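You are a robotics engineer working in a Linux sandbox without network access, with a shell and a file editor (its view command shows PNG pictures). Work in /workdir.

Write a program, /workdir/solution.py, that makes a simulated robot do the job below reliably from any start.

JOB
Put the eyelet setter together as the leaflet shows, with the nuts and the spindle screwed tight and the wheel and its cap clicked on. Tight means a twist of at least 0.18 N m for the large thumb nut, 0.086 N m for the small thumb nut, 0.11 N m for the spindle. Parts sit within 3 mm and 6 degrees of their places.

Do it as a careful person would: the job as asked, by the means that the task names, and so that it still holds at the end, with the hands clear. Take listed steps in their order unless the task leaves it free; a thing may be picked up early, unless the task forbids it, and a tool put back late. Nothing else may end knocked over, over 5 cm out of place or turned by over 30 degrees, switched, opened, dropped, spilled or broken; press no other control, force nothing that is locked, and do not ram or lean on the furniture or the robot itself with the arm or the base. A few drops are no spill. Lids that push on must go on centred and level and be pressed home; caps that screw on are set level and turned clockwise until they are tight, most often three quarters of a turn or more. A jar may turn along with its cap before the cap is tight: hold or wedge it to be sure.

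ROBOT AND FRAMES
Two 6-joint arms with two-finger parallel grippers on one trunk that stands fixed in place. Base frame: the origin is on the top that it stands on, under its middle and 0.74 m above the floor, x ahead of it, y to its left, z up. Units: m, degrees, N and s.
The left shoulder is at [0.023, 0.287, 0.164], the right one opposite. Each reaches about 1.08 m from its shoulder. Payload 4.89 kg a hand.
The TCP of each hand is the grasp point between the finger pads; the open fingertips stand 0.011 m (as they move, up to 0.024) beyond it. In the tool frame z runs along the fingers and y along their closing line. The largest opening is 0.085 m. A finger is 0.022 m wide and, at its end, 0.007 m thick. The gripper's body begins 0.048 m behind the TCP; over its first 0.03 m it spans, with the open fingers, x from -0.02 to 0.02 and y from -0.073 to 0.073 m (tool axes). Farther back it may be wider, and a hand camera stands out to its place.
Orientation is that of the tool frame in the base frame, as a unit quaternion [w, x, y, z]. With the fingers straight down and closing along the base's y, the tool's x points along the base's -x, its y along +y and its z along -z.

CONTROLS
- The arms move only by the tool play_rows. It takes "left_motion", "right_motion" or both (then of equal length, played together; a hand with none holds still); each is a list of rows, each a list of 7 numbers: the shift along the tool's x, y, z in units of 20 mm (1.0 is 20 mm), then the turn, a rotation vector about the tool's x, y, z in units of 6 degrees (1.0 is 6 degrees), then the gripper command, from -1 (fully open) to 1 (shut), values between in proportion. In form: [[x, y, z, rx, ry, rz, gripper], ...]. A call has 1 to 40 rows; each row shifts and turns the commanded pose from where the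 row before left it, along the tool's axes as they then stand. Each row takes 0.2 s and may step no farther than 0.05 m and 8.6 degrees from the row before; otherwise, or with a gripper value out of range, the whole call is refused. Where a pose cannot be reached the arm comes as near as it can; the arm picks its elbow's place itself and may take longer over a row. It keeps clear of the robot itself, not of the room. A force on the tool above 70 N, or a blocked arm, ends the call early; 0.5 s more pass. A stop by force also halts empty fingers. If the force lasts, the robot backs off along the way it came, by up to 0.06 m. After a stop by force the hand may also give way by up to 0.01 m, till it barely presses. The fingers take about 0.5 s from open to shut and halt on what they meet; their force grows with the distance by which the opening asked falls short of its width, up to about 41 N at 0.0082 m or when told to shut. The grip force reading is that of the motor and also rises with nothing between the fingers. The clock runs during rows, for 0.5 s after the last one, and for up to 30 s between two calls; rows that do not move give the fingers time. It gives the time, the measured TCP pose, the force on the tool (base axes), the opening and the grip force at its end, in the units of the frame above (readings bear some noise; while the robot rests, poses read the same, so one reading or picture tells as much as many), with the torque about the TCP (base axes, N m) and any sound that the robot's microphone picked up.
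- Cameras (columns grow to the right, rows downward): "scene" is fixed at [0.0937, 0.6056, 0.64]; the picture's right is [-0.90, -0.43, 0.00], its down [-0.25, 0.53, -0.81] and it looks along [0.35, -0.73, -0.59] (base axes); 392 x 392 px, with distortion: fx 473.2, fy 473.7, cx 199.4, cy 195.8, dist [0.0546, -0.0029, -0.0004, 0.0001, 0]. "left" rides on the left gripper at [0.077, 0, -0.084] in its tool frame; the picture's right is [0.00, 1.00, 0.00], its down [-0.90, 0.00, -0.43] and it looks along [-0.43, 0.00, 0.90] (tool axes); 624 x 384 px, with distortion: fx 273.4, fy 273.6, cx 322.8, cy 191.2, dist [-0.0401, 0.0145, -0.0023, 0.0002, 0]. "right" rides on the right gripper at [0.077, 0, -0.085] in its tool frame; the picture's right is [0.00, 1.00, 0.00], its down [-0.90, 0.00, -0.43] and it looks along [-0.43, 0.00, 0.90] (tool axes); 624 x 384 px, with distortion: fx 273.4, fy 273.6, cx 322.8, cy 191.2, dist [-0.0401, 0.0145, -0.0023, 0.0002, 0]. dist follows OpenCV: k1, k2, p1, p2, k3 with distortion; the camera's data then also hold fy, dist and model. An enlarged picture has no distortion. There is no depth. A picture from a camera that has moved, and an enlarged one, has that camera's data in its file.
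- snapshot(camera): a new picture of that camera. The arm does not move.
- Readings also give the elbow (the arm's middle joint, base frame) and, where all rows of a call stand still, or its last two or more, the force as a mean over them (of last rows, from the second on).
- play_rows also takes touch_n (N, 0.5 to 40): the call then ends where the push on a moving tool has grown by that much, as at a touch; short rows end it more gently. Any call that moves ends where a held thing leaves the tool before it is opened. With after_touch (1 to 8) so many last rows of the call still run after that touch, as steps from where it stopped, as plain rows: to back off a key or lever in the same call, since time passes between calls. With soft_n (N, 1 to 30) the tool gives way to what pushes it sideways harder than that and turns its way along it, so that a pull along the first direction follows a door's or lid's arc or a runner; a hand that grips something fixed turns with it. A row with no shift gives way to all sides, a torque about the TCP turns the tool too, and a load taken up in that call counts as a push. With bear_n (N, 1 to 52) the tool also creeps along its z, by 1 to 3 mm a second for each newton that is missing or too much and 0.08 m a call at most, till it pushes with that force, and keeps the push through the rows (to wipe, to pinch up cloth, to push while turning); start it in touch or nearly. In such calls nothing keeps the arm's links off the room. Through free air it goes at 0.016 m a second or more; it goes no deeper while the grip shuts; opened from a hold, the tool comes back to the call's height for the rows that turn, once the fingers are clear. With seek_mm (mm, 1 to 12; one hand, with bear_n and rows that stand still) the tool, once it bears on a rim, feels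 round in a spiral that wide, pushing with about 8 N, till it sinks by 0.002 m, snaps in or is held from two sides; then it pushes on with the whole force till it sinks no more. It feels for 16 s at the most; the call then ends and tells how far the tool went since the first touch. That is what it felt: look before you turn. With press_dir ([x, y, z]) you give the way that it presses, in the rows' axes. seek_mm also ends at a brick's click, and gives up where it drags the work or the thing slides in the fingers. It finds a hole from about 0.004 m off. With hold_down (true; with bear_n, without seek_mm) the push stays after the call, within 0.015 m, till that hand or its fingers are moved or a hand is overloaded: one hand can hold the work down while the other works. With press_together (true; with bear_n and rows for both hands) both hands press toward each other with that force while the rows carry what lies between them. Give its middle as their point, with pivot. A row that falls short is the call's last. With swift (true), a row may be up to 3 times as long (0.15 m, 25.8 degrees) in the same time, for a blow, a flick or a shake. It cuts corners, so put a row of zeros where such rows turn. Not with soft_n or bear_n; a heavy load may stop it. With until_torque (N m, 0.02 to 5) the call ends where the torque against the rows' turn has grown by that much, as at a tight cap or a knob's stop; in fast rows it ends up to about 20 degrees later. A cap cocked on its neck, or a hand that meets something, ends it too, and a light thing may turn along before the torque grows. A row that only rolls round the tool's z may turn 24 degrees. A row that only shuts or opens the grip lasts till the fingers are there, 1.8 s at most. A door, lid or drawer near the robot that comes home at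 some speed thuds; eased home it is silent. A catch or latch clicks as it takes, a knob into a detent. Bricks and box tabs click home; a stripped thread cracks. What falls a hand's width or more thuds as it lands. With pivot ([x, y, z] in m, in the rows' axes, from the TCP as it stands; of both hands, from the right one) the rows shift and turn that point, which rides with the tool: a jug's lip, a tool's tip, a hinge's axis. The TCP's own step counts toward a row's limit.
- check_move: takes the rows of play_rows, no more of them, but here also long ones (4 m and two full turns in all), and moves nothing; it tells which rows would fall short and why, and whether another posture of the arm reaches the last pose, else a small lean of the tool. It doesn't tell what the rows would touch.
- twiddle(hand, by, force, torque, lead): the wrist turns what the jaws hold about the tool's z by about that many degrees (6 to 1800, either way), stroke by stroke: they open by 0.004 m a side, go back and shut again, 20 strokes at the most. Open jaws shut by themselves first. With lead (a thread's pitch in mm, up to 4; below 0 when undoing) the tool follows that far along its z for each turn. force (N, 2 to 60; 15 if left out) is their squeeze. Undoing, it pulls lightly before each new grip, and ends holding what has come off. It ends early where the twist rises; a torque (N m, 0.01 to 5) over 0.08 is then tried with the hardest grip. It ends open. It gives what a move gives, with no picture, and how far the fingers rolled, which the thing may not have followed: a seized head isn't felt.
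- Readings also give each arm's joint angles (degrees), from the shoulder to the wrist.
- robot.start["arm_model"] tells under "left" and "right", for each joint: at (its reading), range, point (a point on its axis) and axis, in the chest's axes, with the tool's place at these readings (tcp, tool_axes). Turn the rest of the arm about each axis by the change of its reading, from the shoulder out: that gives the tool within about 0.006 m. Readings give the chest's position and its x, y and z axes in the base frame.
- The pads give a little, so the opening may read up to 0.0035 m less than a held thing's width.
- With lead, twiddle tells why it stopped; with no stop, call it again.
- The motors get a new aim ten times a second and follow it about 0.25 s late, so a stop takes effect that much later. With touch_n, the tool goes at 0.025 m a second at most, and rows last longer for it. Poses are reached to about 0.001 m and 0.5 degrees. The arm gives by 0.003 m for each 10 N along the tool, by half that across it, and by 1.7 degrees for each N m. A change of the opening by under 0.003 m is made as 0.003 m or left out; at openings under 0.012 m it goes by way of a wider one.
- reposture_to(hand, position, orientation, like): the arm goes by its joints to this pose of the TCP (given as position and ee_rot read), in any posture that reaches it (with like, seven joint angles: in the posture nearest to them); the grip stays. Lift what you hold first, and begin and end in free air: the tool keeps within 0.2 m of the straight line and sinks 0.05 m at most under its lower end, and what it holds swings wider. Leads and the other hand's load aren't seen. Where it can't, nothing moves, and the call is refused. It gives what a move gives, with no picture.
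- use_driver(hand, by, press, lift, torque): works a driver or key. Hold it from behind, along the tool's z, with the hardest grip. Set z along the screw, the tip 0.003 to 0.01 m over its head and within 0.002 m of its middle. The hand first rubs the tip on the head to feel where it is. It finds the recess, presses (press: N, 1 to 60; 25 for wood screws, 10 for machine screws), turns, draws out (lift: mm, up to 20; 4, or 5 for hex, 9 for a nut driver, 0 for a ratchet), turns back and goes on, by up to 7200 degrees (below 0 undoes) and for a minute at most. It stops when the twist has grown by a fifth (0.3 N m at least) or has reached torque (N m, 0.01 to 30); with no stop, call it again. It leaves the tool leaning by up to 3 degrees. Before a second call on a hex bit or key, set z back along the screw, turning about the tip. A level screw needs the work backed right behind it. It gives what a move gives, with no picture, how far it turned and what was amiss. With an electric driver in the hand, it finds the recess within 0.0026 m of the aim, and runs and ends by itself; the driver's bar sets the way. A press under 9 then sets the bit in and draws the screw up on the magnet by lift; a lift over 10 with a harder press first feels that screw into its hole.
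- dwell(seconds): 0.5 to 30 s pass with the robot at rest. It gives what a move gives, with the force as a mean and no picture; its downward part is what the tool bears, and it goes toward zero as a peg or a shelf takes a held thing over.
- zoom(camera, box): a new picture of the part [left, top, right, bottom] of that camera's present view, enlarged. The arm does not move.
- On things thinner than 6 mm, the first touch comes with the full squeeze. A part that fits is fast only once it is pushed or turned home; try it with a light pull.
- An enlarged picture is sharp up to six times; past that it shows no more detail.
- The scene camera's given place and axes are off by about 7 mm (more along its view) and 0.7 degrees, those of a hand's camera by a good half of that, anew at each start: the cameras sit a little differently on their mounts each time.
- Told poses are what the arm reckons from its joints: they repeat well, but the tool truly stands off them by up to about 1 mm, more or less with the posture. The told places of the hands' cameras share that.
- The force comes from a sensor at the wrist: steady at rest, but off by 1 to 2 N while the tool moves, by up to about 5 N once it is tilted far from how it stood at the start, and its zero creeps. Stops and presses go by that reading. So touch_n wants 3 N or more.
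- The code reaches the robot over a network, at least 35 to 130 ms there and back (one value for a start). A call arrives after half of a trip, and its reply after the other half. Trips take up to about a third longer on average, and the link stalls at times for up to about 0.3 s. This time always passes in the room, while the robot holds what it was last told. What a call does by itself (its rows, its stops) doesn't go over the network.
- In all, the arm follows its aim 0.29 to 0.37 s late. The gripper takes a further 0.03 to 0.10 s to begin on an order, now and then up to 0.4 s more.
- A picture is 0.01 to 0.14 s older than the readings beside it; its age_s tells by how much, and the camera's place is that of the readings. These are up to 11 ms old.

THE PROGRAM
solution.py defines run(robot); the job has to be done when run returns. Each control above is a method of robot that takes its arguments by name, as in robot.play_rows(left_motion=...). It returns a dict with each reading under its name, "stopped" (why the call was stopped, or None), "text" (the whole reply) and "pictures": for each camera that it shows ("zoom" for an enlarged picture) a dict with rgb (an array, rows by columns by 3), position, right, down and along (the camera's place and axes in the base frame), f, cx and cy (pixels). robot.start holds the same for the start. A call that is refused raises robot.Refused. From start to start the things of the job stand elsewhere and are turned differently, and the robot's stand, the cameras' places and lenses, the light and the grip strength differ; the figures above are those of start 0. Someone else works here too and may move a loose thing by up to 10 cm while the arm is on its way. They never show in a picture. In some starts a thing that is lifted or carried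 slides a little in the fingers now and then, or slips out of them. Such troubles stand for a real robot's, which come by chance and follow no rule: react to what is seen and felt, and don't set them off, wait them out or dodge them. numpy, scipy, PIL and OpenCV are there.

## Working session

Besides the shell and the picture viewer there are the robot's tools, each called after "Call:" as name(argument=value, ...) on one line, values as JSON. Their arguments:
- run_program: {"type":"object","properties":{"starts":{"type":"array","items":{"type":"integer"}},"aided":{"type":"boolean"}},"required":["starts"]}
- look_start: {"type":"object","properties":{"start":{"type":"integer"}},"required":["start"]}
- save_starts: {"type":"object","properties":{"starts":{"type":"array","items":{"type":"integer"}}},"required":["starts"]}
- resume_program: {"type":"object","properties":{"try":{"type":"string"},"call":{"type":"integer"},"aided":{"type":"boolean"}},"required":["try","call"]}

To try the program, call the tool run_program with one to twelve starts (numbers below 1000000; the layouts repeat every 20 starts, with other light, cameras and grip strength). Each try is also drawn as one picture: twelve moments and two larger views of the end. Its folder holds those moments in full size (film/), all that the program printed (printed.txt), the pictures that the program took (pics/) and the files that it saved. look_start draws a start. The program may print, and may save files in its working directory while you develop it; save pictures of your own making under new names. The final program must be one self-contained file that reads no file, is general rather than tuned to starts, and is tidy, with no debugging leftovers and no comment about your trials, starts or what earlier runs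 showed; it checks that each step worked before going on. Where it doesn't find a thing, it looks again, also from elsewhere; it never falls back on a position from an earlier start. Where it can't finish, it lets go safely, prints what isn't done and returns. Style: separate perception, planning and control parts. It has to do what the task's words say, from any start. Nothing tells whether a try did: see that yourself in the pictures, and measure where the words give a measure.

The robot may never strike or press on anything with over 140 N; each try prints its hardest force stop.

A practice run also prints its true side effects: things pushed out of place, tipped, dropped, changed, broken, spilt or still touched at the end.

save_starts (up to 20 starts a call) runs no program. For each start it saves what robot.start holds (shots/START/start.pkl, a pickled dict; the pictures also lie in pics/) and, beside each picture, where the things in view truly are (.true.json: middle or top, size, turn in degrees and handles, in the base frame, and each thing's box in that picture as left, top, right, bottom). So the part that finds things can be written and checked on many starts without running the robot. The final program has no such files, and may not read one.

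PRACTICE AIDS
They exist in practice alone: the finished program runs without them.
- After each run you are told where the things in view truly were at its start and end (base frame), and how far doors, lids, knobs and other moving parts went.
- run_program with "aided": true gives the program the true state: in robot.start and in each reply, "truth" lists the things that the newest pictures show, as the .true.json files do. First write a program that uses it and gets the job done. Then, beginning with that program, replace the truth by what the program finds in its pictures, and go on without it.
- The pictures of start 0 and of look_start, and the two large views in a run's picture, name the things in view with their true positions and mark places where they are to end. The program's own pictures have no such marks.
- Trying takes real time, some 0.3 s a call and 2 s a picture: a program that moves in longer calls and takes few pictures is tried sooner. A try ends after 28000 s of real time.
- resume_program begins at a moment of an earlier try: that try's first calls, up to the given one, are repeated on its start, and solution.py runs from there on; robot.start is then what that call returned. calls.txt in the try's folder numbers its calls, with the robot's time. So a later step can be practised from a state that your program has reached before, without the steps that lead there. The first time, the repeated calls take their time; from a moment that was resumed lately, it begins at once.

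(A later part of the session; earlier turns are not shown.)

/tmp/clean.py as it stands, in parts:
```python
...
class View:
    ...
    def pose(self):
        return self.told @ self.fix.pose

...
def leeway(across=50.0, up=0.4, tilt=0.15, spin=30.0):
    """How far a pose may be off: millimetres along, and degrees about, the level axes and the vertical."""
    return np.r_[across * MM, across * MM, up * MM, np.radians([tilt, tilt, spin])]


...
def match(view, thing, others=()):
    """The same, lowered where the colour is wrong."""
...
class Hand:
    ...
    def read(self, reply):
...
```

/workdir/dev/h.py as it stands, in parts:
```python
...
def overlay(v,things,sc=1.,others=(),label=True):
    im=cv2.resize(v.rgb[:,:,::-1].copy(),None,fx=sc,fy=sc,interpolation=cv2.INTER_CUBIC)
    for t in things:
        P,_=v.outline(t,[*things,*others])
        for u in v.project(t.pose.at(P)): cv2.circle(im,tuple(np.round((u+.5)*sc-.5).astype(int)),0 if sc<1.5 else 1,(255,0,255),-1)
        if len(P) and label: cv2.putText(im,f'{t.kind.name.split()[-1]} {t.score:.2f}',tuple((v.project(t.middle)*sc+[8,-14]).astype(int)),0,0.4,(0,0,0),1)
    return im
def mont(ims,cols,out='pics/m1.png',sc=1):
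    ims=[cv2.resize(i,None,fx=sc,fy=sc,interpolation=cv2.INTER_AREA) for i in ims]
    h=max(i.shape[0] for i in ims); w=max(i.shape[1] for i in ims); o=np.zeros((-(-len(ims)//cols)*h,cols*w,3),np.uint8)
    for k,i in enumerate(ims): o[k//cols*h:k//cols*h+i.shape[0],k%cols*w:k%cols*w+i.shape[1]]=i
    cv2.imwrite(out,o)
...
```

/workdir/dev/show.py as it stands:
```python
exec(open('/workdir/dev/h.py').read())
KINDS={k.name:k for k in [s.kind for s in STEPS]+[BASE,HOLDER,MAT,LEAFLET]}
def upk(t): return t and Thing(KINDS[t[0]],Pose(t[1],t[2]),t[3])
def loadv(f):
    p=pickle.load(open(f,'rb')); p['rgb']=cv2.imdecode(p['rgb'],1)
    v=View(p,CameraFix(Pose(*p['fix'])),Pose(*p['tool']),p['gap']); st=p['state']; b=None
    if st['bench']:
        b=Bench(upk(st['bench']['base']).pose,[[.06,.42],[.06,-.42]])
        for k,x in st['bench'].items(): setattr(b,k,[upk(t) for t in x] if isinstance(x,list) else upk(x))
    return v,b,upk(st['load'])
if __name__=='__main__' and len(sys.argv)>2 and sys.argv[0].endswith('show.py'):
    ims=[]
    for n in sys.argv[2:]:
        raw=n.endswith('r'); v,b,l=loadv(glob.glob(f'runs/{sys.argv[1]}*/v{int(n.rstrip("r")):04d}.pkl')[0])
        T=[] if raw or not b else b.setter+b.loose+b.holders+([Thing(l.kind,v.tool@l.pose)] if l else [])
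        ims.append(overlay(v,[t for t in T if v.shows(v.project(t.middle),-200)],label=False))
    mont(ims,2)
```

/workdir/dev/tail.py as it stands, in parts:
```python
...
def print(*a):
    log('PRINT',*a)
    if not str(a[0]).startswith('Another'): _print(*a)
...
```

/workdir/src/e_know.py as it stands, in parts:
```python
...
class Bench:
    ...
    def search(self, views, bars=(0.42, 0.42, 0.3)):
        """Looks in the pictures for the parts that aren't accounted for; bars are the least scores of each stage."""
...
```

```bash
cd /workdir && awk '/CHECKPOINT 8/{f=1} /CHECKPOINT 9/{f=0} f' runs/033_start63/log.txt | cut -c1-140 | grep -v "^.*PRINT" | tail -n +64; for s in 52 63; do echo == $s; awk '/CHECKPOINT 13/{f=1} f' runs/033_start$s/log.txt | cut -c1-140 | tail -n +5; done
```

```text
[354 571]  setter 0.57 moved [-0.26 -0.18] 0.15
[356 573]  inhand 0.72 was 0.67 prior off [-0.17 -0.64  0.  ] SLID [-1.01  0.03  2.79] -3.3
[358 575]  setter 0.42 moved [-0.19 -0.27] -0.04
[360 576]  inhand 0.7 was 0.72 prior off [-0.29 -0.66  0.14]
[363 584]   feel False r [-10.8   1.6 105. ] aim[-0.1 -0.6 -1.8] roll10 F[ 0.7 -0.6  2.7] T[ 0.04  0.16 -0.02] gap19.5/39.9
[368 588]  setter 0.53 moved [0.01 0.31] -0.15
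[368 588]  examine (array([ 0. , -0.6, -0. ]), 0.76)
== 52
[545 971]  setter 0.72 moved [-0.95  0.6 ] 0.25
[547 972]  inhand 0.68 was 0.7 prior off [-0.03  0.04 -0.04]
[550 979]   feel True l [-11.9  -0.7 154.7] aim[-0.4  0.4  0. ] roll1 F[0.5 1.1 1.4] T[-0.14  0.03  0.  ] gap57.7/44.1
[551 981]   nudge l [-11.8  -0.7 154.6] aim[-0.5  0.4 -1.4] roll1 F[0.4 0.9 3.1] T[-0.05 -0.01  0.01] gap57.7/44.4
[552 982]   nudge l [-12.   -0.8 154.5] aim[-0.3  0.5 -2.8] roll1 F[1.9 2.3 8.2] T[-0.07  0.02  0.01] gap57.7/44.7
[553 984]   nudge l [-11.6  -1.  154.4] aim[-0.7  0.7 -4.2] roll1 F[ 0.   1.6 10.5] T[-0.05  0.01  0.01] gap57.7/44.8
[554 985]   nudge l [-11.8  -0.8 154.4] aim[-0.5  0.5 -5.7] roll1 F[ 0.8  1.  14.8] T[-0.04  0.01  0.  ] gap57.7/44.5
[555 987]   nudge l [-11.8  -1.  154.4] aim[-0.5  0.7 -7.2] roll1 F[ 0.5  3.6 17.6] T[-0.01  0.04  0.01] gap57.7/45.3
[556 988]   nudge l [-11.8  -1.  154.3] aim[-0.5  0.7 -8.6] roll1 F[ 0.2  1.7 21.8] T[-0.02  0.04  0.  ] gap57.7/44.5
[557 990]   nudge l [-11.7  -1.  154.3] aim[ -0.6   0.7 -10.1] roll1 F[-0.1  1.9 24.5] T[0.05 0.06 0.01] gap57.7/44.5
[558 991]   nudge l [-11.7  -1.  154.2] aim[ -0.6   0.7 -11.5] roll1 F[-0.8  2.9 26.7] T[-0.01  0.05  0.01] gap57.7/44.6
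[559 993]   nudge l [-12.   -0.6 154.6] aim[-0.3  0.3 -0.4] roll1 F[ 2.8 -1.1  1.3] T[-0.13 -0.03 -0.01] gap57.7/45.0
[564 1000]   feel True l [-12.4  -0.3 177.2] aim[ 0.2 -0.1  0. ] roll1 F[0.3 1.  1.2] T[-0.12  0.04  0.02] gap0.0/34.9
[565 1002]   nudge l [-12.3  -0.3 177.1] aim[ 0.1 -0.1 -1.4] roll1 F[0.5 1.7 2.9] T[-0.19  0.08  0.01] gap0.0/35.1
[566 1003]   nudge l [-12.1  -0.6 177. ] aim[-0.1  0.1 -2.8] roll1 F[-0.5  1.6  7.6] T[-0.11  0.    0.01] gap0.0/34.7
[567 1005]   nudge l [-12.   -0.8 177. ] aim[-0.2  0.3 -4.3] roll1 F[-0.8  3.1 10.1] T[-0.15  0.1   0.02] gap0.0/34.7
[568 1006]   nudge l [-11.9  -0.8 176.9] aim[-0.3  0.3 -5.7] roll1 F[-2.   3.9 15. ] T[-0.03  0.1   0.02] gap0.0/34.7
[569 1008]   nudge l [-11.9  -0.8 176.9] aim[-0.3  0.3 -7.2] roll1 F[-2.7  4.8 17.4] T[-0.08  0.08  0.02] gap0.0/35.0
[570 1009]   nudge l [-11.9  -0.8 176.8] aim[-0.3  0.3 -8.6] roll1 F[-3.2  5.3 22.2] T[0.   0.15 0.03] gap0.0/35.1
[571 1011]   nudge l [-12.   -0.8 176.8] aim[ -0.2   0.3 -10.1] roll1 F[-1.1  6.1 24.1] T[-0.02  0.09  0.01] gap0.0/34.4
[572 1012]   nudge l [-11.9  -0.8 176.7] aim[ -0.3   0.3 -11.5] roll1 F[-3.9  6.7 27. ] T[-0.05  0.15  0.02] gap0.0/34.8
[573 1014]   nudge l [-11.9  -0.7 176.2] aim[ -0.3   0.2 -12.5] roll1 F[-2.4  7.8 31.3] T[-0.05  0.11  0.02] gap0.0/34.8
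[574 1015]    ! play_rows None {'heard': 'snap'}
[574 1015]   nudge l [-12.1  -0.7 175.5] aim[ -0.1   0.3 -13.3] roll1 F[-3.2  8.  33.1] T[0.05 0.1  0.01] gap0.0/34.6
[575 1017]   nudge l [-11.9  -0.7 175.8] aim[-0.3  0.2 -0.3] roll1 F[0.4 1.  0.7] T[-0.14  0.04  0.  ] gap0.0/35.4
[580 1020]  setter 0.63 moved [-0.02  0.09] 0.02
[580 1020]  examine (array([ 0.3, -0.2, -0. ]), 0.59)
[580 1020] CHECKPOINT 14 hub cap
[584 1029]  close hub cap 0.65 [ 291.3 -330.1    8.8] t0.0 y0 moved [ 0.44 -1.74 -0.01]
[589 1035]   feel False r [ -33.9 -291.2   27.7] aim[-1.2  0.9 -0.3] roll9 F[-1.3 -0.1  0.9] T[ 0.   -0.19  0.  ] gap27.5/0.1
[592 1038]  picked r [ -34.2 -291.    47.2] aim[-0.6  0.5  0.2] roll9 F[-1.3  0.7  0.6] T[-0.09 -0.18  0.01] gap18.8/44.9 lean 14.82
[592 1038]  set_down [ 329.8 -279.9    9. ] t0.0 y0 mat
[594 1039]  inhand 0.7 was 0.68 prior off [ 0.17  0.07 -0.01]
[597 1044]   feel True r [   6.2 -240.    27.6] aim[-1.3 -0.3  0. ] roll-1 F[-0.2  1.   1.7] T[-0.14 -0.1   0.04] gap18.8/44.9
[602 1048]  close hub cap 0.65 [ 330.7 -279.8    9. ] t0.0 y0 moved [ 0.85  0.09 -0.01]
[606 1054]   feel False r [   0.4 -240.3   25.8] aim[ 0.1  0.2 -0.4] roll-1 F[-0.5  0.6  2.2] T[-0.11 -0.06 -0.02] gap27.3/0.1
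[609 1056]  picked r [   0.7 -240.3   45.4] aim[-0.2  0.1 -0. ] roll-1 F[-0.5  0.1  0.8] T[-0.04 -0.06 -0.02] gap18.8/44.8 lean 0.11
[611 1059]  setter 0.7 moved [ 0.63 -0.53] -0.21
[613 1061]  inhand 0.71 was 0.67 prior off [-0.01  0.11  0.  ]
[616 1066]   feel True r [-11.9  -0.6 173.9] aim[-0.2 -0.1  0. ] roll6 F[-0.7  0.9  2.5] T[-0.13 -0.11 -0.01] gap18.8/44.5
[617 1068]   nudge r [-11.8  -0.5 173.9] aim[-0.3 -0.2 -1.5] roll6 F[-0.8  0.8  4.3] T[-0.16 -0.08 -0.02] gap18.8/44.5
[618 1069]   nudge r [-11.7  -0.3 173.8] aim[-0.4 -0.4 -2.9] roll6 F[-1.5  0.3  9.7] T[-0.18 -0.05 -0.01] gap18.8/45.2
[619 1070]   nudge r [-12.   -0.2 173.8] aim[-0.1 -0.5 -4.4] roll6 F[-0.5  0.1 11.4] T[-0.13 -0.12 -0.02] gap18.8/44.5
[620 1072]   nudge r [-11.7  -0.4 173.7] aim[-0.4 -0.3 -5.8] roll6 F[-2.2  0.9 16.4] T[-0.16 -0.01 -0.01] gap18.8/45.0
[621 1074]   nudge r [-11.9  -0.2 173.6] aim[-0.2 -0.5 -7.2] roll6 F[-1.2 -1.  19. ] T[-0.17 -0.03 -0.01] gap18.8/44.9
[622 1075]   nudge r [-11.6  -0.4 173.6] aim[-0.5 -0.3 -8.7] roll6 F[-4.1 -0.5 24.1] T[-0.16  0.03 -0.01] gap18.8/44.7
[623 1076]    ! play_rows None {'heard': 'snap'}
[623 1076]   nudge r [-12.   -0.7 172.6] aim[-0.1 -0.  -9.2] roll6 F[-2.9 -2.8 24.5] T[-0.27  0.05  0.  ] gap18.8/45.2
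[624 1078]   nudge r [-11.9  -0.8 172.7] aim[-0.2  0.1 -0.1] roll7 F[-0.7  3.7  2.5] T[-0.02 -0.1   0.01] gap18.8/45.1
[629 1082]  setter 0.57 moved [0.11 0.17] -0.03
[629 1082]  examine (array([0.1, 0.1, 0. ]), 0.56)
[629 1082] PRINT The eyelet setter is put together.
[630 1086] END
== 63
[655 1142]  setter 0.66 moved [0.25 0.84] -0.1
[657 1143]  inhand 0.73 was 0.75 prior off [-0.1   0.34 -0.04]
[660 1148]   feel True l [-11.7  -1.1 164.9] aim[-0.   0.5  0. ] roll-3 F[ 0.6 -0.6 -0.7] T[0.01 0.05 0.02] gap57.0/39.5
[661 1150]   nudge l [-11.6  -1.2 164. ] aim[-0.1  0.6 -1.5] roll-3 F[ 1.4 -2.9  1.7] T[-0.03  0.    0.03] gap57.0/39.5
[662 1151]   nudge l [-11.7  -1.2 165.6] aim[ 0.2  0.3 -0.7] roll-3 F[ 0.2 -0.2 -1.1] T[0.07 0.06 0.02] gap57.0/39.1
[663 1155]   feel True l [-11.5  -1.  154.8] aim[-0.   0.1  0. ] roll-3 F[0.5 0.4 0.5] T[-0.03  0.12  0.02] gap57.0/39.4
[664 1156]   nudge l [-11.5  -1.1 154.7] aim[-0.   0.2 -1.4] roll-3 F[0.3 0.6 2.6] T[-0.02  0.12  0.02] gap57.0/39.7
[665 1158]   nudge l [-11.4  -1.3 154.7] aim[-0.1  0.4 -2.9] roll-3 F[0.1 1.1 6.9] T[-0.01  0.16  0.02] gap57.0/39.5
[666 1160]   nudge l [-11.4  -1.1 154.6] aim[-0.1  0.2 -4.3] roll-3 F[-0.1 -0.4  9.2] T[-0.02  0.14  0.03] gap57.0/39.9
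[667 1161]   nudge l [-11.5  -1.1 154.6] aim[-0.   0.2 -5.8] roll-3 F[-0.5 -0.3 13.3] T[0.03 0.19 0.03] gap57.0/39.2
[668 1163]   nudge l [-11.4  -1.1 154.6] aim[-0.1  0.2 -7.3] roll-3 F[-0.8  0.2 16.2] T[0.02 0.2  0.02] gap57.0/40.0
[669 1164]   nudge l [-11.4  -1.2 154.5] aim[-0.1  0.3 -8.7] roll-3 F[-1.5  0.7 20.5] T[0.02 0.21 0.03] gap57.0/39.6
[670 1166]   nudge l [-11.3  -1.4 154.5] aim[ -0.2   0.5 -10.2] roll-3 F[-1.9  1.  22.8] T[0.06 0.21 0.03] gap57.0/40.0
[671 1167]   nudge l [-11.2  -1.4 154.4] aim[ -0.3   0.5 -11.6] roll-3 F[-3.1  2.6 27.5] T[0.01 0.21 0.01] gap57.0/40.5
[672 1169]   nudge l [-11.5  -1.  154.7] aim[-0.   0.1 -0.3] roll-3 F[ 1.  -2.1  0.6] T[-0.09  0.08  0.03] gap57.0/39.3
[677 1176]   feel True l [-12.   -0.4 177.3] aim[0.  0.1 0. ] roll-3 F[ 0.9 -0.2  0.5] T[0.06 0.14 0.03] gap0.0/30.1
[678 1178]   nudge l [-11.9  -0.5 177.2] aim[-0.1  0.2 -1.4] roll-3 F[ 0.6 -0.1  2.6] T[0.05 0.13 0.03] gap0.0/30.0
[679 1180]   nudge l [-11.8  -0.7 177.1] aim[-0.2  0.4 -2.8] roll-3 F[0.3 0.1 7.1] T[0.07 0.17 0.02] gap0.0/29.7
[680 1181]   nudge l [-11.8  -0.5 177.1] aim[-0.2  0.2 -4.3] roll-3 F[ 0.3 -1.   9.3] T[0.01 0.14 0.03] gap0.0/29.7
[681 1183]   nudge l [-11.7  -0.8 177. ] aim[-0.3  0.5 -5.7] roll-3 F[-1.2  1.5 13.9] T[0.06 0.18 0.02] gap0.0/29.9
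[682 1184]   nudge l [-11.7  -0.7 177. ] aim[-0.3  0.4 -7.2] roll-3 F[-0.8 -0.2 15.7] T[0.04 0.17 0.02] gap0.0/29.7
[683 1186]   nudge l [-11.7  -0.7 176.9] aim[-0.3  0.4 -8.6] roll-3 F[-1.3  0.6 20.5] T[0.03 0.21 0.02] gap0.0/29.5
[684 1188]   nudge l [-11.7  -0.7 176.9] aim[ -0.3   0.4 -10.1] roll-3 F[-1.6  0.7 22.6] T[0.08 0.26 0.02] gap0.0/29.8
[685 1189]   nudge l [-11.6  -0.5 176.7] aim[ -0.4   0.2 -11.4] roll-3 F[-2.6  1.7 27.3] T[0.09 0.25 0.02] gap0.0/29.9
[686 1191]    ! play_rows None {'heard': 'snap'}
[686 1191]   nudge l [-11.9  -0.5 176. ] aim[ -0.1   0.2 -12.2] roll-3 F[-4.9  2.6 28.5] T[0.06 0.12 0.03] gap0.0/29.6
[687 1192]   nudge l [-12.2   0.1 176.3] aim[ 0.2 -0.4 -0.3] roll-3 F[-0.4 -0.4  0.2] T[0.14 0.01 0.02] gap0.0/30.3
[692 1196]  setter 0.67 moved [0.11 0.03] 0.02
[692 1196]  examine (array([ 0.2, -0.2, -0. ]), 0.63)
[692 1196] CHECKPOINT 14 hub cap
[696 1205]  close hub cap 0.69 [ 519.4 -284.4    8.9] t0.0 y-0 moved [ 0.66 -1.41 -0.01]
[700 1211]   feel False r [ 139.6 -244.9   24.9] aim[-0.7  0.3  0.6] roll-15 F[ 0.7 -0.1  0. ] T[ 0.03  0.12 -0.02] gap27.5/0.1
[703 1213]  picked r [ 139.3 -244.9   45.1] aim[-0.3  0.2  0.3] roll-15 F[ 0.6 -0.2  0.1] T[ 0.02  0.1  -0.04] gap18.9/39.0 lean 0.23
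[705 1217]  setter 0.79 moved [-0.11 -0.93] 0.17
[707 1219]  inhand 0.71 was 0.7 prior off [-0.3  -0.63 -0.01]
[710 1223]   feel True r [-11.3   0.1 175. ] aim[ 0.2 -0.2  0. ] roll-5 F[ 0.8  0.2 -0.4] T[ 0.01  0.17 -0.04] gap18.9/39.2
[711 1225]   nudge r [-11.3   0.2 173.6] aim[ 0.2 -0.3 -1. ] roll-5 F[0.  2.8 0.4] T[ 0.1   0.14 -0.03] gap18.9/39.8
[712 1226]   nudge r [-11.1  -0.1 175.5] aim[-0.1  0.5 -0.5] roll-5 F[ 0.9  0.  -0.4] T[ 0.09  0.17 -0.05] gap18.9/39.6
[713 1228]   feel True r [-11.3   0.4 173.2] aim[ 0.1 -0.   0. ] roll-5 F[ 0.6 -0.3  0.5] T[ 0.06  0.09 -0.04] gap18.9/40.0
[714 1230]   nudge r [-11.2   0.5 173.2] aim[-0.  -0.1 -1.5] roll-5 F[ 0.7 -0.6  2.5] T[ 0.09  0.13 -0.04] gap18.9/39.7
[715 1232]   nudge r [-11.    0.7 173.1] aim[-0.2 -0.3 -2.9] roll-5 F[ 0.1 -0.7  7.2] T[ 0.07  0.14 -0.04] gap18.9/40.0
[716 1233]   nudge r [-11.    0.9 173.1] aim[-0.2 -0.5 -4.4] roll-5 F[-0.6 -1.   9.7] T[ 0.02  0.21 -0.04] gap18.9/39.6
[717 1235]   nudge r [-10.9   0.7 173. ] aim[-0.3 -0.3 -5.8] roll-5 F[-2.4 -0.2 14.6] T[ 0.04  0.27 -0.04] gap18.9/39.5
[718 1236]   nudge r [-10.6   0.9 172.9] aim[-0.6 -0.5 -7.2] roll-5 F[-2.4 -2.1 17.1] T[-0.02  0.25 -0.03] gap18.9/39.8
[719 1238]   nudge r [-10.6   0.7 172.8] aim[-0.6 -0.3 -8.6] roll-5 F[-4.3 -1.2 22. ] T[ 0.04  0.24 -0.03] gap18.9/40.0
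[720 1239]   nudge r [-10.6   0.9 172.7] aim[ -0.6  -0.5 -10. ] roll-5 F[-4.  -3.7 24.6] T[-0.04  0.27 -0.04] gap18.9/40.2
[721 1241]   nudge r [-10.7   0.4 173.1] aim[-0.5 -0.  -0.4] roll-5 F[-0.5  0.8  1.7] T[ 0.06  0.19 -0.04] gap18.9/40.0
[726 1248]   feel True r [-11.1  -0.3 184.4] aim[-0.7 -0.1  0. ] roll-5 F[ 1.1 -0.1  0.7] T[ 0.03  0.18 -0.03] gap0.0/29.6
[727 1250]   nudge r [-11.1  -0.2 184.3] aim[-0.7 -0.2 -1.4] roll-5 F[ 0.8 -0.3  2.6] T[ 0.03  0.18 -0.04] gap0.0/29.7
[728 1252]   nudge r [-11.4  -0.3 184.2] aim[-0.4 -0.1 -2.8] roll-5 F[ 0.5 -0.9  7.4] T[ 0.03  0.21 -0.03] gap0.0/29.6
[729 1253]   nudge r [-11.   -0.  184.1] aim[-0.8 -0.4 -4.2] roll-5 F[ 0.2 -0.9  9.5] T[ 0.03  0.23 -0.03] gap0.0/30.4
[730 1255]   nudge r [-11.2   0.1 184. ] aim[-0.6 -0.5 -5.6] roll-5 F[ 0.7 -0.6 14.4] T[ 0.02  0.18 -0.04] gap0.0/29.6
[731 1256]   nudge r [-11.2   0.1 184. ] aim[-0.6 -0.5 -7.1] roll-5 F[ 0.8 -0.9 16.6] T[-0.01  0.22 -0.03] gap0.0/30.2
[732 1258]   nudge r [-11.2   0.1 183.5] aim[-0.6 -0.5 -8.1] roll-5 F[-0.3 -1.9 21.4] T[ 0.03  0.22 -0.04] gap0.0/29.9
[733 1260]   nudge r [-11.1   0.2 183.5] aim[-0.7 -0.6 -9.6] roll-5 F[-0.5 -2.4 23.7] T[-0.01  0.28 -0.03] gap0.0/30.4
[734 1261]   nudge r [-11.1   0.2 183.4] aim[ -0.7  -0.6 -11. ] roll-5 F[-1.  -2.6 26.3] T[-0.05  0.28 -0.03] gap0.0/29.7
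[735 1263]    ! play_rows None {'heard': 'snap'}
[735 1263]   nudge r [-11.4  -0.  182.6] aim[ -0.4  -0.4 -11.7] roll-5 F[-2.5 -3.6 29.1] T[-0.1   0.33 -0.03] gap0.0/29.9
[736 1264]   nudge r [-12.1  -0.1 182.9] aim[ 0.3 -0.3 -0.3] roll-5 F[ 0.7 -0.8  2.5] T[ 0.06  0.2  -0.04] gap0.0/29.8
[741 1269]  setter 0.72 moved [ 0.05 -0.02] -0.07
[741 1269]  examine (array([0.1, 0.1, 0. ]), 0.68)
[741 1269] PRINT The eyelet setter is put together.
[742 1273] END
```

```bash
cd /workdir && grep -v PRINT runs/033_start50/log.txt | cut -c1-200 | head -60
```

```text
[12 17] SETBACK the pictures of the base don't agree
[25 35] calib [329.5  10.8   9. ] t0.0 y-0 0.57 [1.4 5.9 0.3] t0.6 y-0
[46 59] calib [330.3   9.7   9. ] t0.0 y0 0.63 [-2.1 -4.2 -2.7] t0.6 y-0
[58 66] search: missing [] holders 3 new [('nut', 0.64, 0), ('spring', 0.81, 0), ('spring', 0.89, 0), ('plate', 0.71, 0), ('buffer', 0.67, 0), ('buffer', 0.71, 0), ('punch', 0.65, 0), ('yoke', 0.85, 0
[58 66] CHECKPOINT 0 cloth fence
[61 79]  close cloth fence 0.77 [125.9 -17.9   8.7] t89.5 y100 moved [ 0.21  0.06 -0.01]
[63 79]    cannot reach
[64 79]    cannot reach
[66 79]    cannot reach
[70 89]   feel False r [-186.1  -24.2   11.6] aim[0.4 0.  0.1] roll142 F[-0.9  2.4 -0.1] T[-0.3  -0.14  0.14] gap81.2/0.0
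[73 92]  picked r [-186.   -24.2   31.1] aim[0.3 0.  0.5] roll142 F[-1.   2.5 -0.8] T[-0.32 -0.11  0.12] gap72.0/40.4 lean 31.31
[73 92]  set_down [209.4  90.1   9. ] t0.0 y59 mat
[74 97]    ! play_rows None {'right hand out of reach, approached as far as the arm can': 'row 16 (row 16: the arm would meet the other arm; short by 0.0 m and 3.0 degrees)'}
[76 100]    ! play_rows None {'right hand out of reach, approached as far as the arm can': 'row 1 (row 1: the arm would meet the other arm; short by 0.015 m and 6.0 degrees)'}
[78 102]  inhand 0.92 was 0.77 prior off [-1.39  0.38 -0.  ]
[78 102] SETBACK the hand didn't get where it should
[79 103] SETBACK the hand has no room to fit the cloth fence as it holds it
[80 104]    ! play_rows None {'right hand out of reach, approached as far as the arm can': 'row 2 (row 2: the arm would meet the other arm; short by 0.009 m and 0.0 degrees)'}
[82 107]    ! play_rows None {'right hand out of reach, approached as far as the arm can': 'row 1 (row 1: the arm would meet the other arm; short by 0.012 m and 0.0 degrees)'}
[84 108]  inhand 0.92 was 0.77 prior off [-1.39  0.38 -0.  ]
[84 108] SETBACK the hand didn't get where it should
[84 108] SETBACK the hand has no room to fit the cloth fence as it holds it
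[85 110]    ! play_rows None {'right hand out of reach, approached as far as the arm can': 'row 1 (row 1: the arm would meet the other arm; short by 0.012 m and 0.0 degrees)'}
[87 112]    ! play_rows None {'right hand out of reach, approached as far as the arm can': 'row 1 (row 1: the arm would meet the other arm; short by 0.012 m and 0.0 degrees)'}
[89 114]  inhand 0.92 was 0.77 prior off [-1.39  0.38 -0.  ]
[89 114] SETBACK the hand didn't get where it should
[89 114] SETBACK the hand has no room to fit the cloth fence as it holds it
[90 115]    ! play_rows None {'right hand out of reach, approached as far as the arm can': 'row 1 (row 1: the arm would meet the other arm; short by 0.012 m and 0.0 degrees)'}
[92 117]    ! play_rows None {'right hand out of reach, approached as far as the arm can': 'row 1 (row 1: the arm would meet the other arm; short by 0.012 m and 0.0 degrees)'}
[94 119]  inhand 0.92 was 0.77 prior off [-1.39  0.38 -0.  ]
[94 119] SETBACK the hand didn't get where it should
[94 119] SETBACK the hand has no room to fit the cloth fence as it holds it
[95 120]    ! play_rows None {'right hand out of reach, approached as far as the arm can': 'row 1 (row 1: the arm would meet the other arm; short by 0.012 m and 0.0 degrees)'}
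[97 122]    ! play_rows None {'right hand out of reach, approached as far as the arm can': 'row 1 (row 1: the arm would meet the other arm; short by 0.012 m and 0.0 degrees)'}
[99 124]  inhand 0.92 was 0.77 prior off [-1.39  0.38 -0.  ]
[99 124] SETBACK the hand didn't get where it should
[99 124] SETBACK the hand has no room to fit the cloth fence as it holds it
[100 125]    ! play_rows None {'right hand out of reach, approached as far as the arm can': 'row 1 (row 1: the arm would meet the other arm; short by 0.012 m and 0.0 degrees)'}
[102 128]    ! play_rows None {'right hand out of reach, approached as far as the arm can': 'row 1 (row 1: the arm would meet the other arm; short by 0.012 m and 0.0 degrees)'}
[104 129]  inhand 0.92 was 0.77 prior off [-1.39  0.38 -0.  ]
[104 129] SETBACK the hand didn't get where it should
[104 129] SETBACK the hand has no room to fit the cloth fence as it holds it
[105 130]    ! play_rows None {'right hand out of reach, approached as far as the arm can': 'row 1 (row 1: the arm would meet the other arm; short by 0.012 m and 0.0 degrees)'}
[107 133]    ! play_rows None {'right hand out of reach, approached as far as the arm can': 'row 1 (row 1: the arm would meet the other arm; short by 0.012 m and 0.0 degrees)'}
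[109 134]  inhand 0.92 was 0.77 prior off [-1.39  0.38 -0.  ]
[109 134] SETBACK the hand didn't get where it should
[109 134] SETBACK the hand has no room to fit the cloth fence as it holds it
[110 136]    ! play_rows None {'right hand out of reach, approached as far as the arm can': 'row 1 (row 1: the arm would meet the other arm; short by 0.012 m and 0.0 degrees)'}
[112 138]    ! play_rows None {'right hand out of reach, approached as far as the arm can': 'row 1 (row 1: the arm would meet the other arm; short by 0.012 m and 0.0 degrees)'}
[114 140]  inhand 0.93 was 0.77 prior off [-1.39  0.38 -0.  ]
[114 140] SETBACK the hand didn't get where it should
[115 140]    cannot reach
[116 140]    cannot reach
[117 140]    cannot reach
[118 140]    cannot reach
[119 140]    cannot reach
[120 142]    ! play_rows None {'right hand out of reach, approached as far as the arm can': 'row 1 (row 1: the arm would meet the other arm; short by 0.033 m and 0.0 degrees)'}
[122 148] END
```

```bash
cd /workdir && head -12 runs/033_start62/log.txt | grep search | cut -c1-400; awk '/CHECKPOINT 3/{f=1} f' runs/033_start62/log.txt | grep -v PRINT | cut -c1-170 | head -48
```

```text
[45 53] search: missing [] holders 3 new [('fence', 0.89, 0), ('nut', 0.74, 0), ('spring', 0.84, 0), ('spring', 0.83, 0), ('plate', 0.7, 0), ('buffer', 0.71, 0), ('buffer', 0.76, 0), ('punch', 0.72, 0), ('yoke', 0.89, 0), ('nut', 0.66, 0), ('nut', 0.65, 0), ('spindle', 0.6, 90), ('wheel', 0.69, 0), ('cap', 0.7, 0), ('die', 0.75, 0)]
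[168 300] CHECKPOINT 3 return spring
[171 303]  close return spring 0.12 [300.   91.5   9. ] t0.2 y-0 moved [ 4.   -0.57 -0.  ]
[180 312] search: missing [] holders 3 new [('spring', 0.6, 86)]
[180 312]  around ('[216.  140.9  16.8] t85.9 y-99', 0.6)
[183 317]  close return spring 0.45 [216.8 138.8  16.8] t85.9 y-98 moved [ 1.06 -1.72 -0.01]
[192 326] search: missing [] holders 3 new [('spring', 0.56, 90)]
[192 326]  around ('[210.1 120.   17.6] t89.6 y14', 0.56)
[197 336]   feel True l [-149.5   58.8   43.7] aim[-0.5  0.3  0. ] roll37 F[-0.2 -0.4  1. ] T[ 0.05 -0.01  0.01] gap30.0/0.1
[197 336] SETBACK something is in the way at the return spring
[202 341]  close return spring 0.3 [208.2 122.   17.6] t89.6 y15 moved [-1.93  2.32 -0.  ]
[211 350] search: missing [] holders 3 new [('spring', 0.6, 89)]
[211 350]  around ('[209.9 119.5  17.5] t89.2 y-9', 0.6)
[216 360]   feel True l [-150.2   58.    43.9] aim[-0.   0.6  0. ] roll38 F[0.  0.6 1.3] T[0.02 0.06 0.02] gap30.0/0.2
[216 360] SETBACK something is in the way at the return spring
[221 365]  close return spring 0.29 [208.5 119.9  17.5] t89.2 y-7 moved [-1.43  1.15 -0.  ]
[230 374] search: missing [] holders 3 new [('spring', 0.57, 89)]
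[230 374]  around ('[210.  118.8  19.7] t89.3 y-39', 0.57)
[235 384]   feel True l [-149.6   58.4   43.8] aim[-0.5 -0.4  0. ] roll37 F[ 0.1 -0.3  0.5] T[0.07 0.03 0.03] gap29.1/0.2
[235 384] SETBACK something is in the way at the return spring
[240 389]  close return spring 0.29 [208.1 118.9  19.7] t89.3 y-39 moved [-1.94  0.06 -0.  ]
[249 398] search: missing [] holders 3 new [('spring', 0.58, 89)]
[249 398]  around ('[210.2 119.6  17.5] t89.4 y-5', 0.58)
[254 408]   feel True l [-149.7   58.5   43.8] aim[-0.2  0.3  0. ] roll38 F[0.4 0.5 0.9] T[-0.04  0.1   0.01] gap29.1/0.2
[254 408] SETBACK something is in the way at the return spring
[259 413]  close return spring 0.4 [208.3 123.7  17.5] t89.3 y-6 moved [-1.9   4.03  0.  ]
[268 422] search: missing [] holders 3 new [('spring', 0.59, 89)]
[268 422]  around ('[210.  118.8  19.8] t89.3 y1', 0.59)
[273 432]   feel True l [-149.9   57.7   43.9] aim[-0.2  0.3  0. ] roll38 F[0.1 0.2 1.1] T[-0.01  0.03  0.  ] gap29.1/0.3
[273 432] SETBACK something is in the way at the return spring
[278 437]  close return spring 0.34 [208.3 115.6  19.8] t89.3 y1 moved [-1.68 -2.93  0.  ]
[287 446] search: missing [] holders 3 new [('spring', 0.59, 89)]
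[287 446]  around ('[210.1 119.5  16.9] t89.1 y3', 0.59)
[292 456]   feel True l [-150.    58.4   43.8] aim[0.  0.2 0. ] roll37 F[0.1 0.  1.4] T[0.05 0.06 0.01] gap29.1/0.2
[292 456] SETBACK something is in the way at the return spring
[297 462]  close return spring 0.38 [208.4 122.   16.9] t89.1 y3 moved [-1.67  2.56  0.  ]
[306 470] search: missing [] holders 3 new [('spring', 0.59, 89)]
[306 470]  around ('[210.1 119.1  18.6] t89.4 y2', 0.59)
[311 481]   feel True l [-150.3   58.4   43.9] aim[ 0.3 -0.1  0. ] roll38 F[0.3 0.1 0.9] T[0.03 0.06 0.01] gap29.1/0.0
[311 481] SETBACK something is in the way at the return spring
[316 486]  close return spring 0.31 [208.2 118.9  18.6] t89.3 y1 moved [-1.99 -0.7  -0.  ]
[325 495] search: missing [] holders 3 new [('spring', 0.58, 89)]
[325 495]  around ('[210.  119.2  18.5] t89.3 y6', 0.58)
[330 505]   feel True l [-149.8   58.1   43.9] aim[-0.3  0.3  0. ] roll38 F[0.2 0.2 0.2] T[0.   0.04 0.01] gap29.6/0.2
[330 505] SETBACK something is in the way at the return spring
[333 513] END
```

```bash
cd /workdir && export OMP_NUM_THREADS=1 && ls runs/033_start62 | grep "^v01[789]\|^v020" | tr '\n' ' '; python3 dev/show.py 033_start62 171 174r 180r 183 186r 202
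```

```text
v0171.pkl v0174.pkl v0177.pkl v0180.pkl v0183.pkl v0186.pkl v0189.pkl v0192.pkl v0202.pkl v0205.pkl v0208.pkl 
```

View /workdir/pics/m1.png

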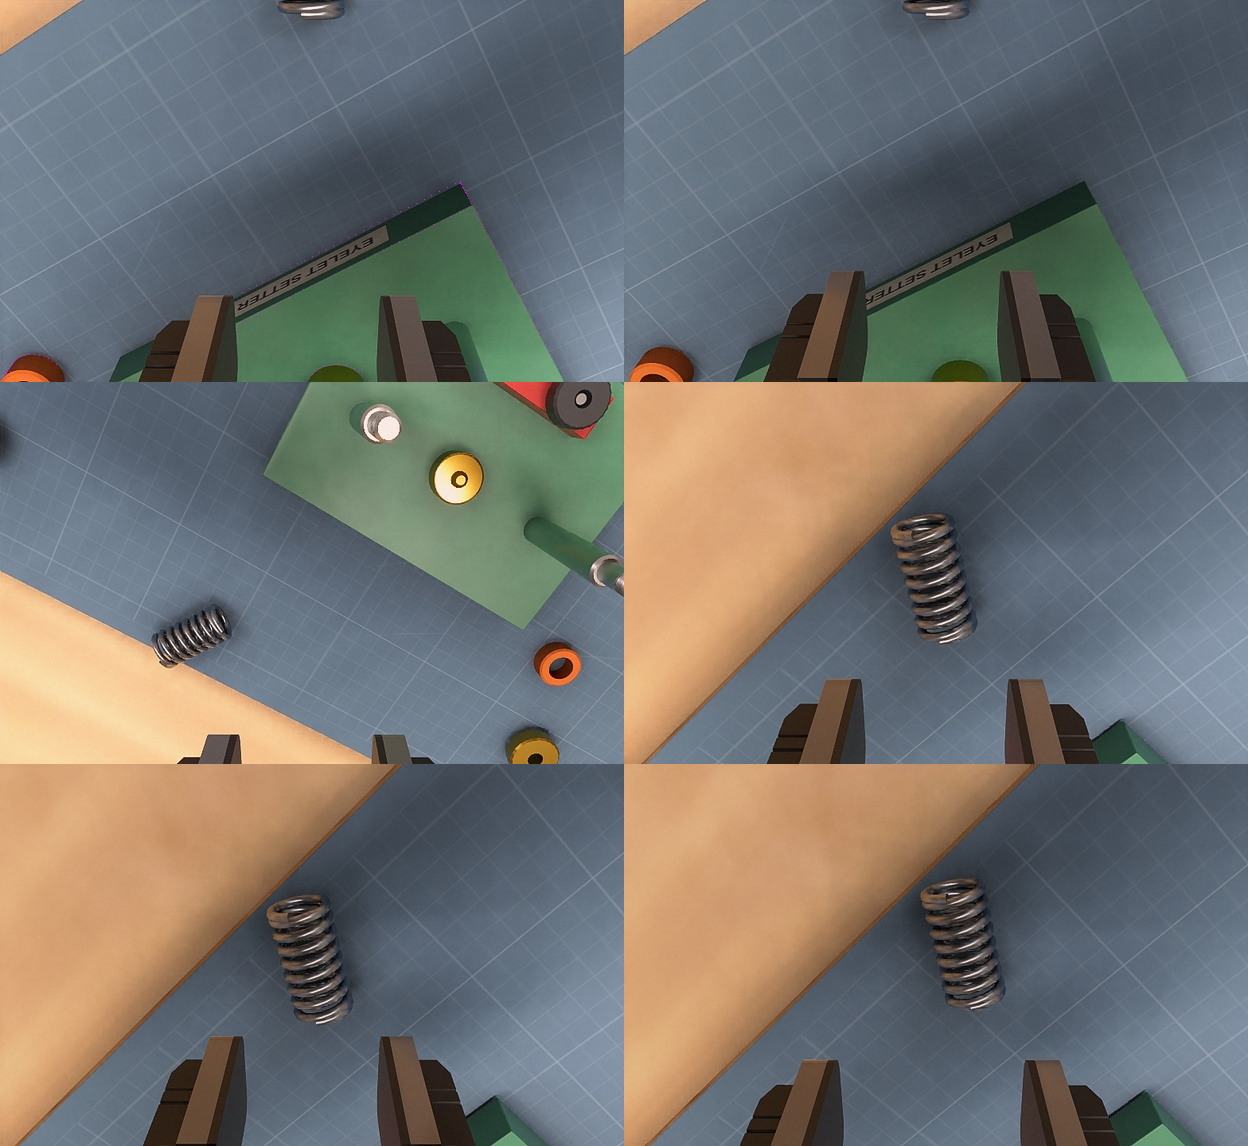

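```bash
cd /workdir && export OMP_NUM_THREADS=1 && cat dev/h.py | head -50 && cat > /tmp/t.py <<'EE'
exec(open('/workdir/dev/show.py').read())
R='runs/033_start62/v%04d.pkl'
ims=[]
for ns in ((174,177,180),(186,189,192)):
    V=[loadv(R%n) for n in ns]; views=[v for v,_,_ in V]; b=V[0][1]
    before=list(b.loose); b.search(views,(0.5,0.48,0.48))
    t=[x for x in b.loose if x not in before][0]
    print(t.middle/MM,t.pose.axis,t.score, [match(v,t) for v in views])
    t.pose=fit(views,[t],leeway(5,3,10,10),2*MM,b.things)[0]
    print(t.middle/MM,t.pose.axis, [match(v,t) for v in views])
    ims+=[overlay(v,[t],label=False) for v in views]
print(b.base.pose.p, b.mat.pose.p)
mont(ims,2)
EE
python3 /tmp/t.py
```

```text
import sys,pickle,glob,json,time,os
os.chdir('/workdir')
for f in sorted(glob.glob('src/[a-f]_*.py')): exec(compile(open(f).read(),f,'exec'))
def rundir(n): return glob.glob(f'runs/01[23]_start{n}')[0]
def load(f,fix=None):
    p=pickle.load(open(f,'rb')); return View(p,fix or CameraFix(),Pose(*p['tool']),p['gap'])
def truth(n):
    out=[]
    L=[pickle.load(open(rundir(n)+'/'+k,'rb')) for k in ('truth2.pkl','truth.pkl')]
    for f in glob.glob(f'shots/{n%20}/pics/*.true.json'):
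        d=json.load(open(f)); L.append(d if isinstance(d,list) else d['things'])
    for l in L:
        for t in l or []:
            if not any(o['name']==t['name'] and norm(np.subtract(o['centre'],t['centre']))<0.005 for o in out): out.append(t)
    return out
def overlay(v,things,sc=1.,others=(),label=True):
    im=cv2.resize(v.rgb[:,:,::-1].copy(),None,fx=sc,fy=sc,interpolation=cv2.INTER_CUBIC)
    for t in things:
        P,_=v.outline(t,[*things,*others])
        for u in v.project(t.pose.at(P)): cv2.circle(im,tuple(np.round((u+.5)*sc-.5).astype(int)),0 if sc<1.5 else 1,(255,0,255),-1)
        if len(P) and label: cv2.putText(im,f'{t.kind.name.split()[-1]} {t.score:.2f}',tuple((v.project(t.middle)*sc+[8,-14]).astype(int)),0,0.4,(0,0,0),1)
    return im
def mont(ims,cols,out='pics/m1.png',sc=1):
    ims=[cv2.resize(i,None,fx=sc,fy=sc,interpolation=cv2.INTER_AREA) for i in ims]
    h=max(i.shape[0] for i in ims); w=max(i.shape[1] for i in ims); o=np.zeros((-(-len(ims)//cols)*h,cols*w,3),np.uint8)
    for k,i in enumerate(ims): o[k//cols*h:k//cols*h+i.shape[0],k%cols*w:k%cols*w+i.shape[1]]=i
    cv2.imwrite(out,o)
NAMES={k.name:k for k in (FENCE,DIE,SPRING,BUFFER,RAM,PUNCH,YOKE,LARGE_NUT,SMALL_NUT,SPINDLE,WHEEL,CAP)}
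def tiles(n):
    C=pickle.load(open('dev/cal.pkl','rb')); out=[]
    for side in 'lr':
        c=C[n,side]; fix=CameraFix(Pose(c[0],c[1])); out+=[load(f,fix) for f in sorted(glob.glob(f'{rundir(n)}/t{side}[0-9]*.pkl'))]
    return out,Thing(BASE,Pose(c[2],c[3]))
[231.91699856 130.58065407  17.07380022] [ 0.82874638 -0.55432136  0.07685876] 0.595385265796653 [None, 0.6719901931346669, 0.3851166874029772]
[232.12974211 130.09551374  18.2265546 ] [ 0.82939465 -0.55408922  0.07134184] [None, 0.6215880580635896, 0.4757987418403375]
[229.58663382 119.48836698  19.42644931] [ 0.99998561 -0.00215437  0.00491225] 0.5631970297343507 [0.24457016654774222, 0.7772373177575878, 0.18915102411848358]
[229.59592985 119.93503037  17.7017053 ] [ 0.99996907 -0.00416089  0.00667408] [0.2574942783380893, 0.762572450967828, 0.20028430890470159]
[0.3802041  0.06094359 0.00899907] [ 4.69795129e-01  6.00746394e-02 -8.87567692e-06]
```

View /workdir/pics/m1.png

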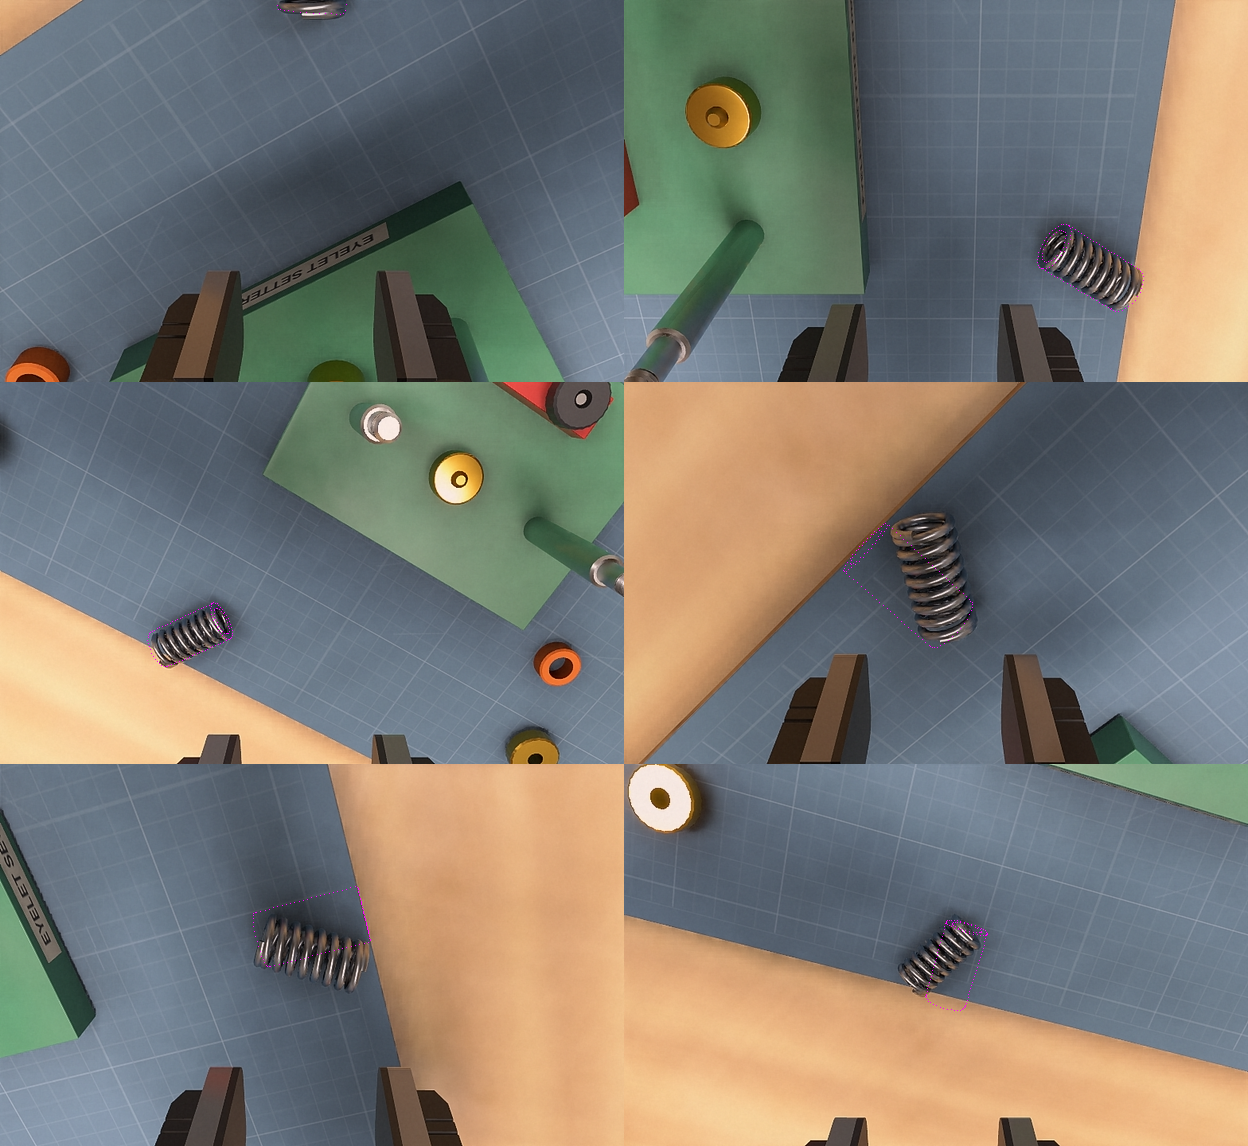

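```bash
cd /workdir && export OMP_NUM_THREADS=1 && awk '/CHECKPOINT 1 /{f=1} /CHECKPOINT 2 /{f=0} f' runs/033_start57/log.txt | grep -v PRINT | cut -c1-190; grep -h SLID runs/03[23]*/log.txt | cut -c1-130; python3 dev/show.py 033_start50 3r 4r 6 8 10 12
```

```text
[67 84] CHECKPOINT 1 lower die
[71 93]  close lower die 0.67 [479.7  94.1  20.9] t0.0 y-0 moved [ 0.14  0.49 -0.  ]
[75 99]   feel False l [100.4 134.7  54.3] aim[ 0.  -0.3 -0. ] roll-7 F[0.1 0.4 0.1] T[-0.07  0.03  0.01] gap31.4/0.0
[78 102]    ! play_rows stopped in row 3 (left hand): the held thing left the tool; the commanded pose is now the measured one {}
[78 102] SETBACK the lower die slipped from the fingers
[89 112] search: missing [] holders 3 new []
[89 112]  around None
[92 116]  close lower die 0.65 [479.4  94.1  20.9] t0.0 y-0 moved [-0.21  0.45 -0.01]
[96 121]   feel False l [100.3 134.1  54. ] aim[-0.2  0.3  0.3] roll-7 F[0.3 0.1 0.4] T[-0.04  0.05  0.  ] gap30.0/0.2
[99 123]  picked l [100.  134.6  90.5] aim[ 0.  -0.2 -0.2] roll-7 F[ 0.3  0.4 -1.1] T[-0.06  0.05 -0.01] gap21.5/36.7 lean 0.26
[101 126]  setter 0.73 moved [ 0.65 -0.65] -0.08
[103 127]  inhand 0.74 was 0.74 prior off [ 0.27 -0.27  0.01]
[106 135]   feel False l [-11.1  -0.3  48. ] aim[-0.6  0.1 -1.9] roll-3 F[-0.6  1.5  4.5] T[-0.02  0.11  0.01] gap21.5/37.5
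[111 139]  setter 0.68 moved [-0.15  0.08] 0.01
[111 139]  examine (array([ 0.4, -0.4, -0. ]), 0.69)
[196 332]  inhand 0.98 was 0.77 prior off [ 0.05 -0.05 -0.  ] SLID [ 2.96  0.2  -4.14] -4.6
[206 339]  inhand 0.9 was 0.82 prior off [-0.28  0.11  0.  ] SLID [0.6  0.06 0.18] 3.63
[456 680]  inhand 0.78 was 0.82 prior off [ 0.21  0.46 -0.  ] SLID [ 0.4  -0.13  8.72] 5.4
[481 718]  inhand 0.83 was 0.84 prior off [-0.04 -0.1  -0.01] SLID [0.27 0.03 3.82] 0.39
[356 573]  inhand 0.72 was 0.67 prior off [-0.17 -0.64  0.  ] SLID [-1.01  0.03  2.79] -3.3
```

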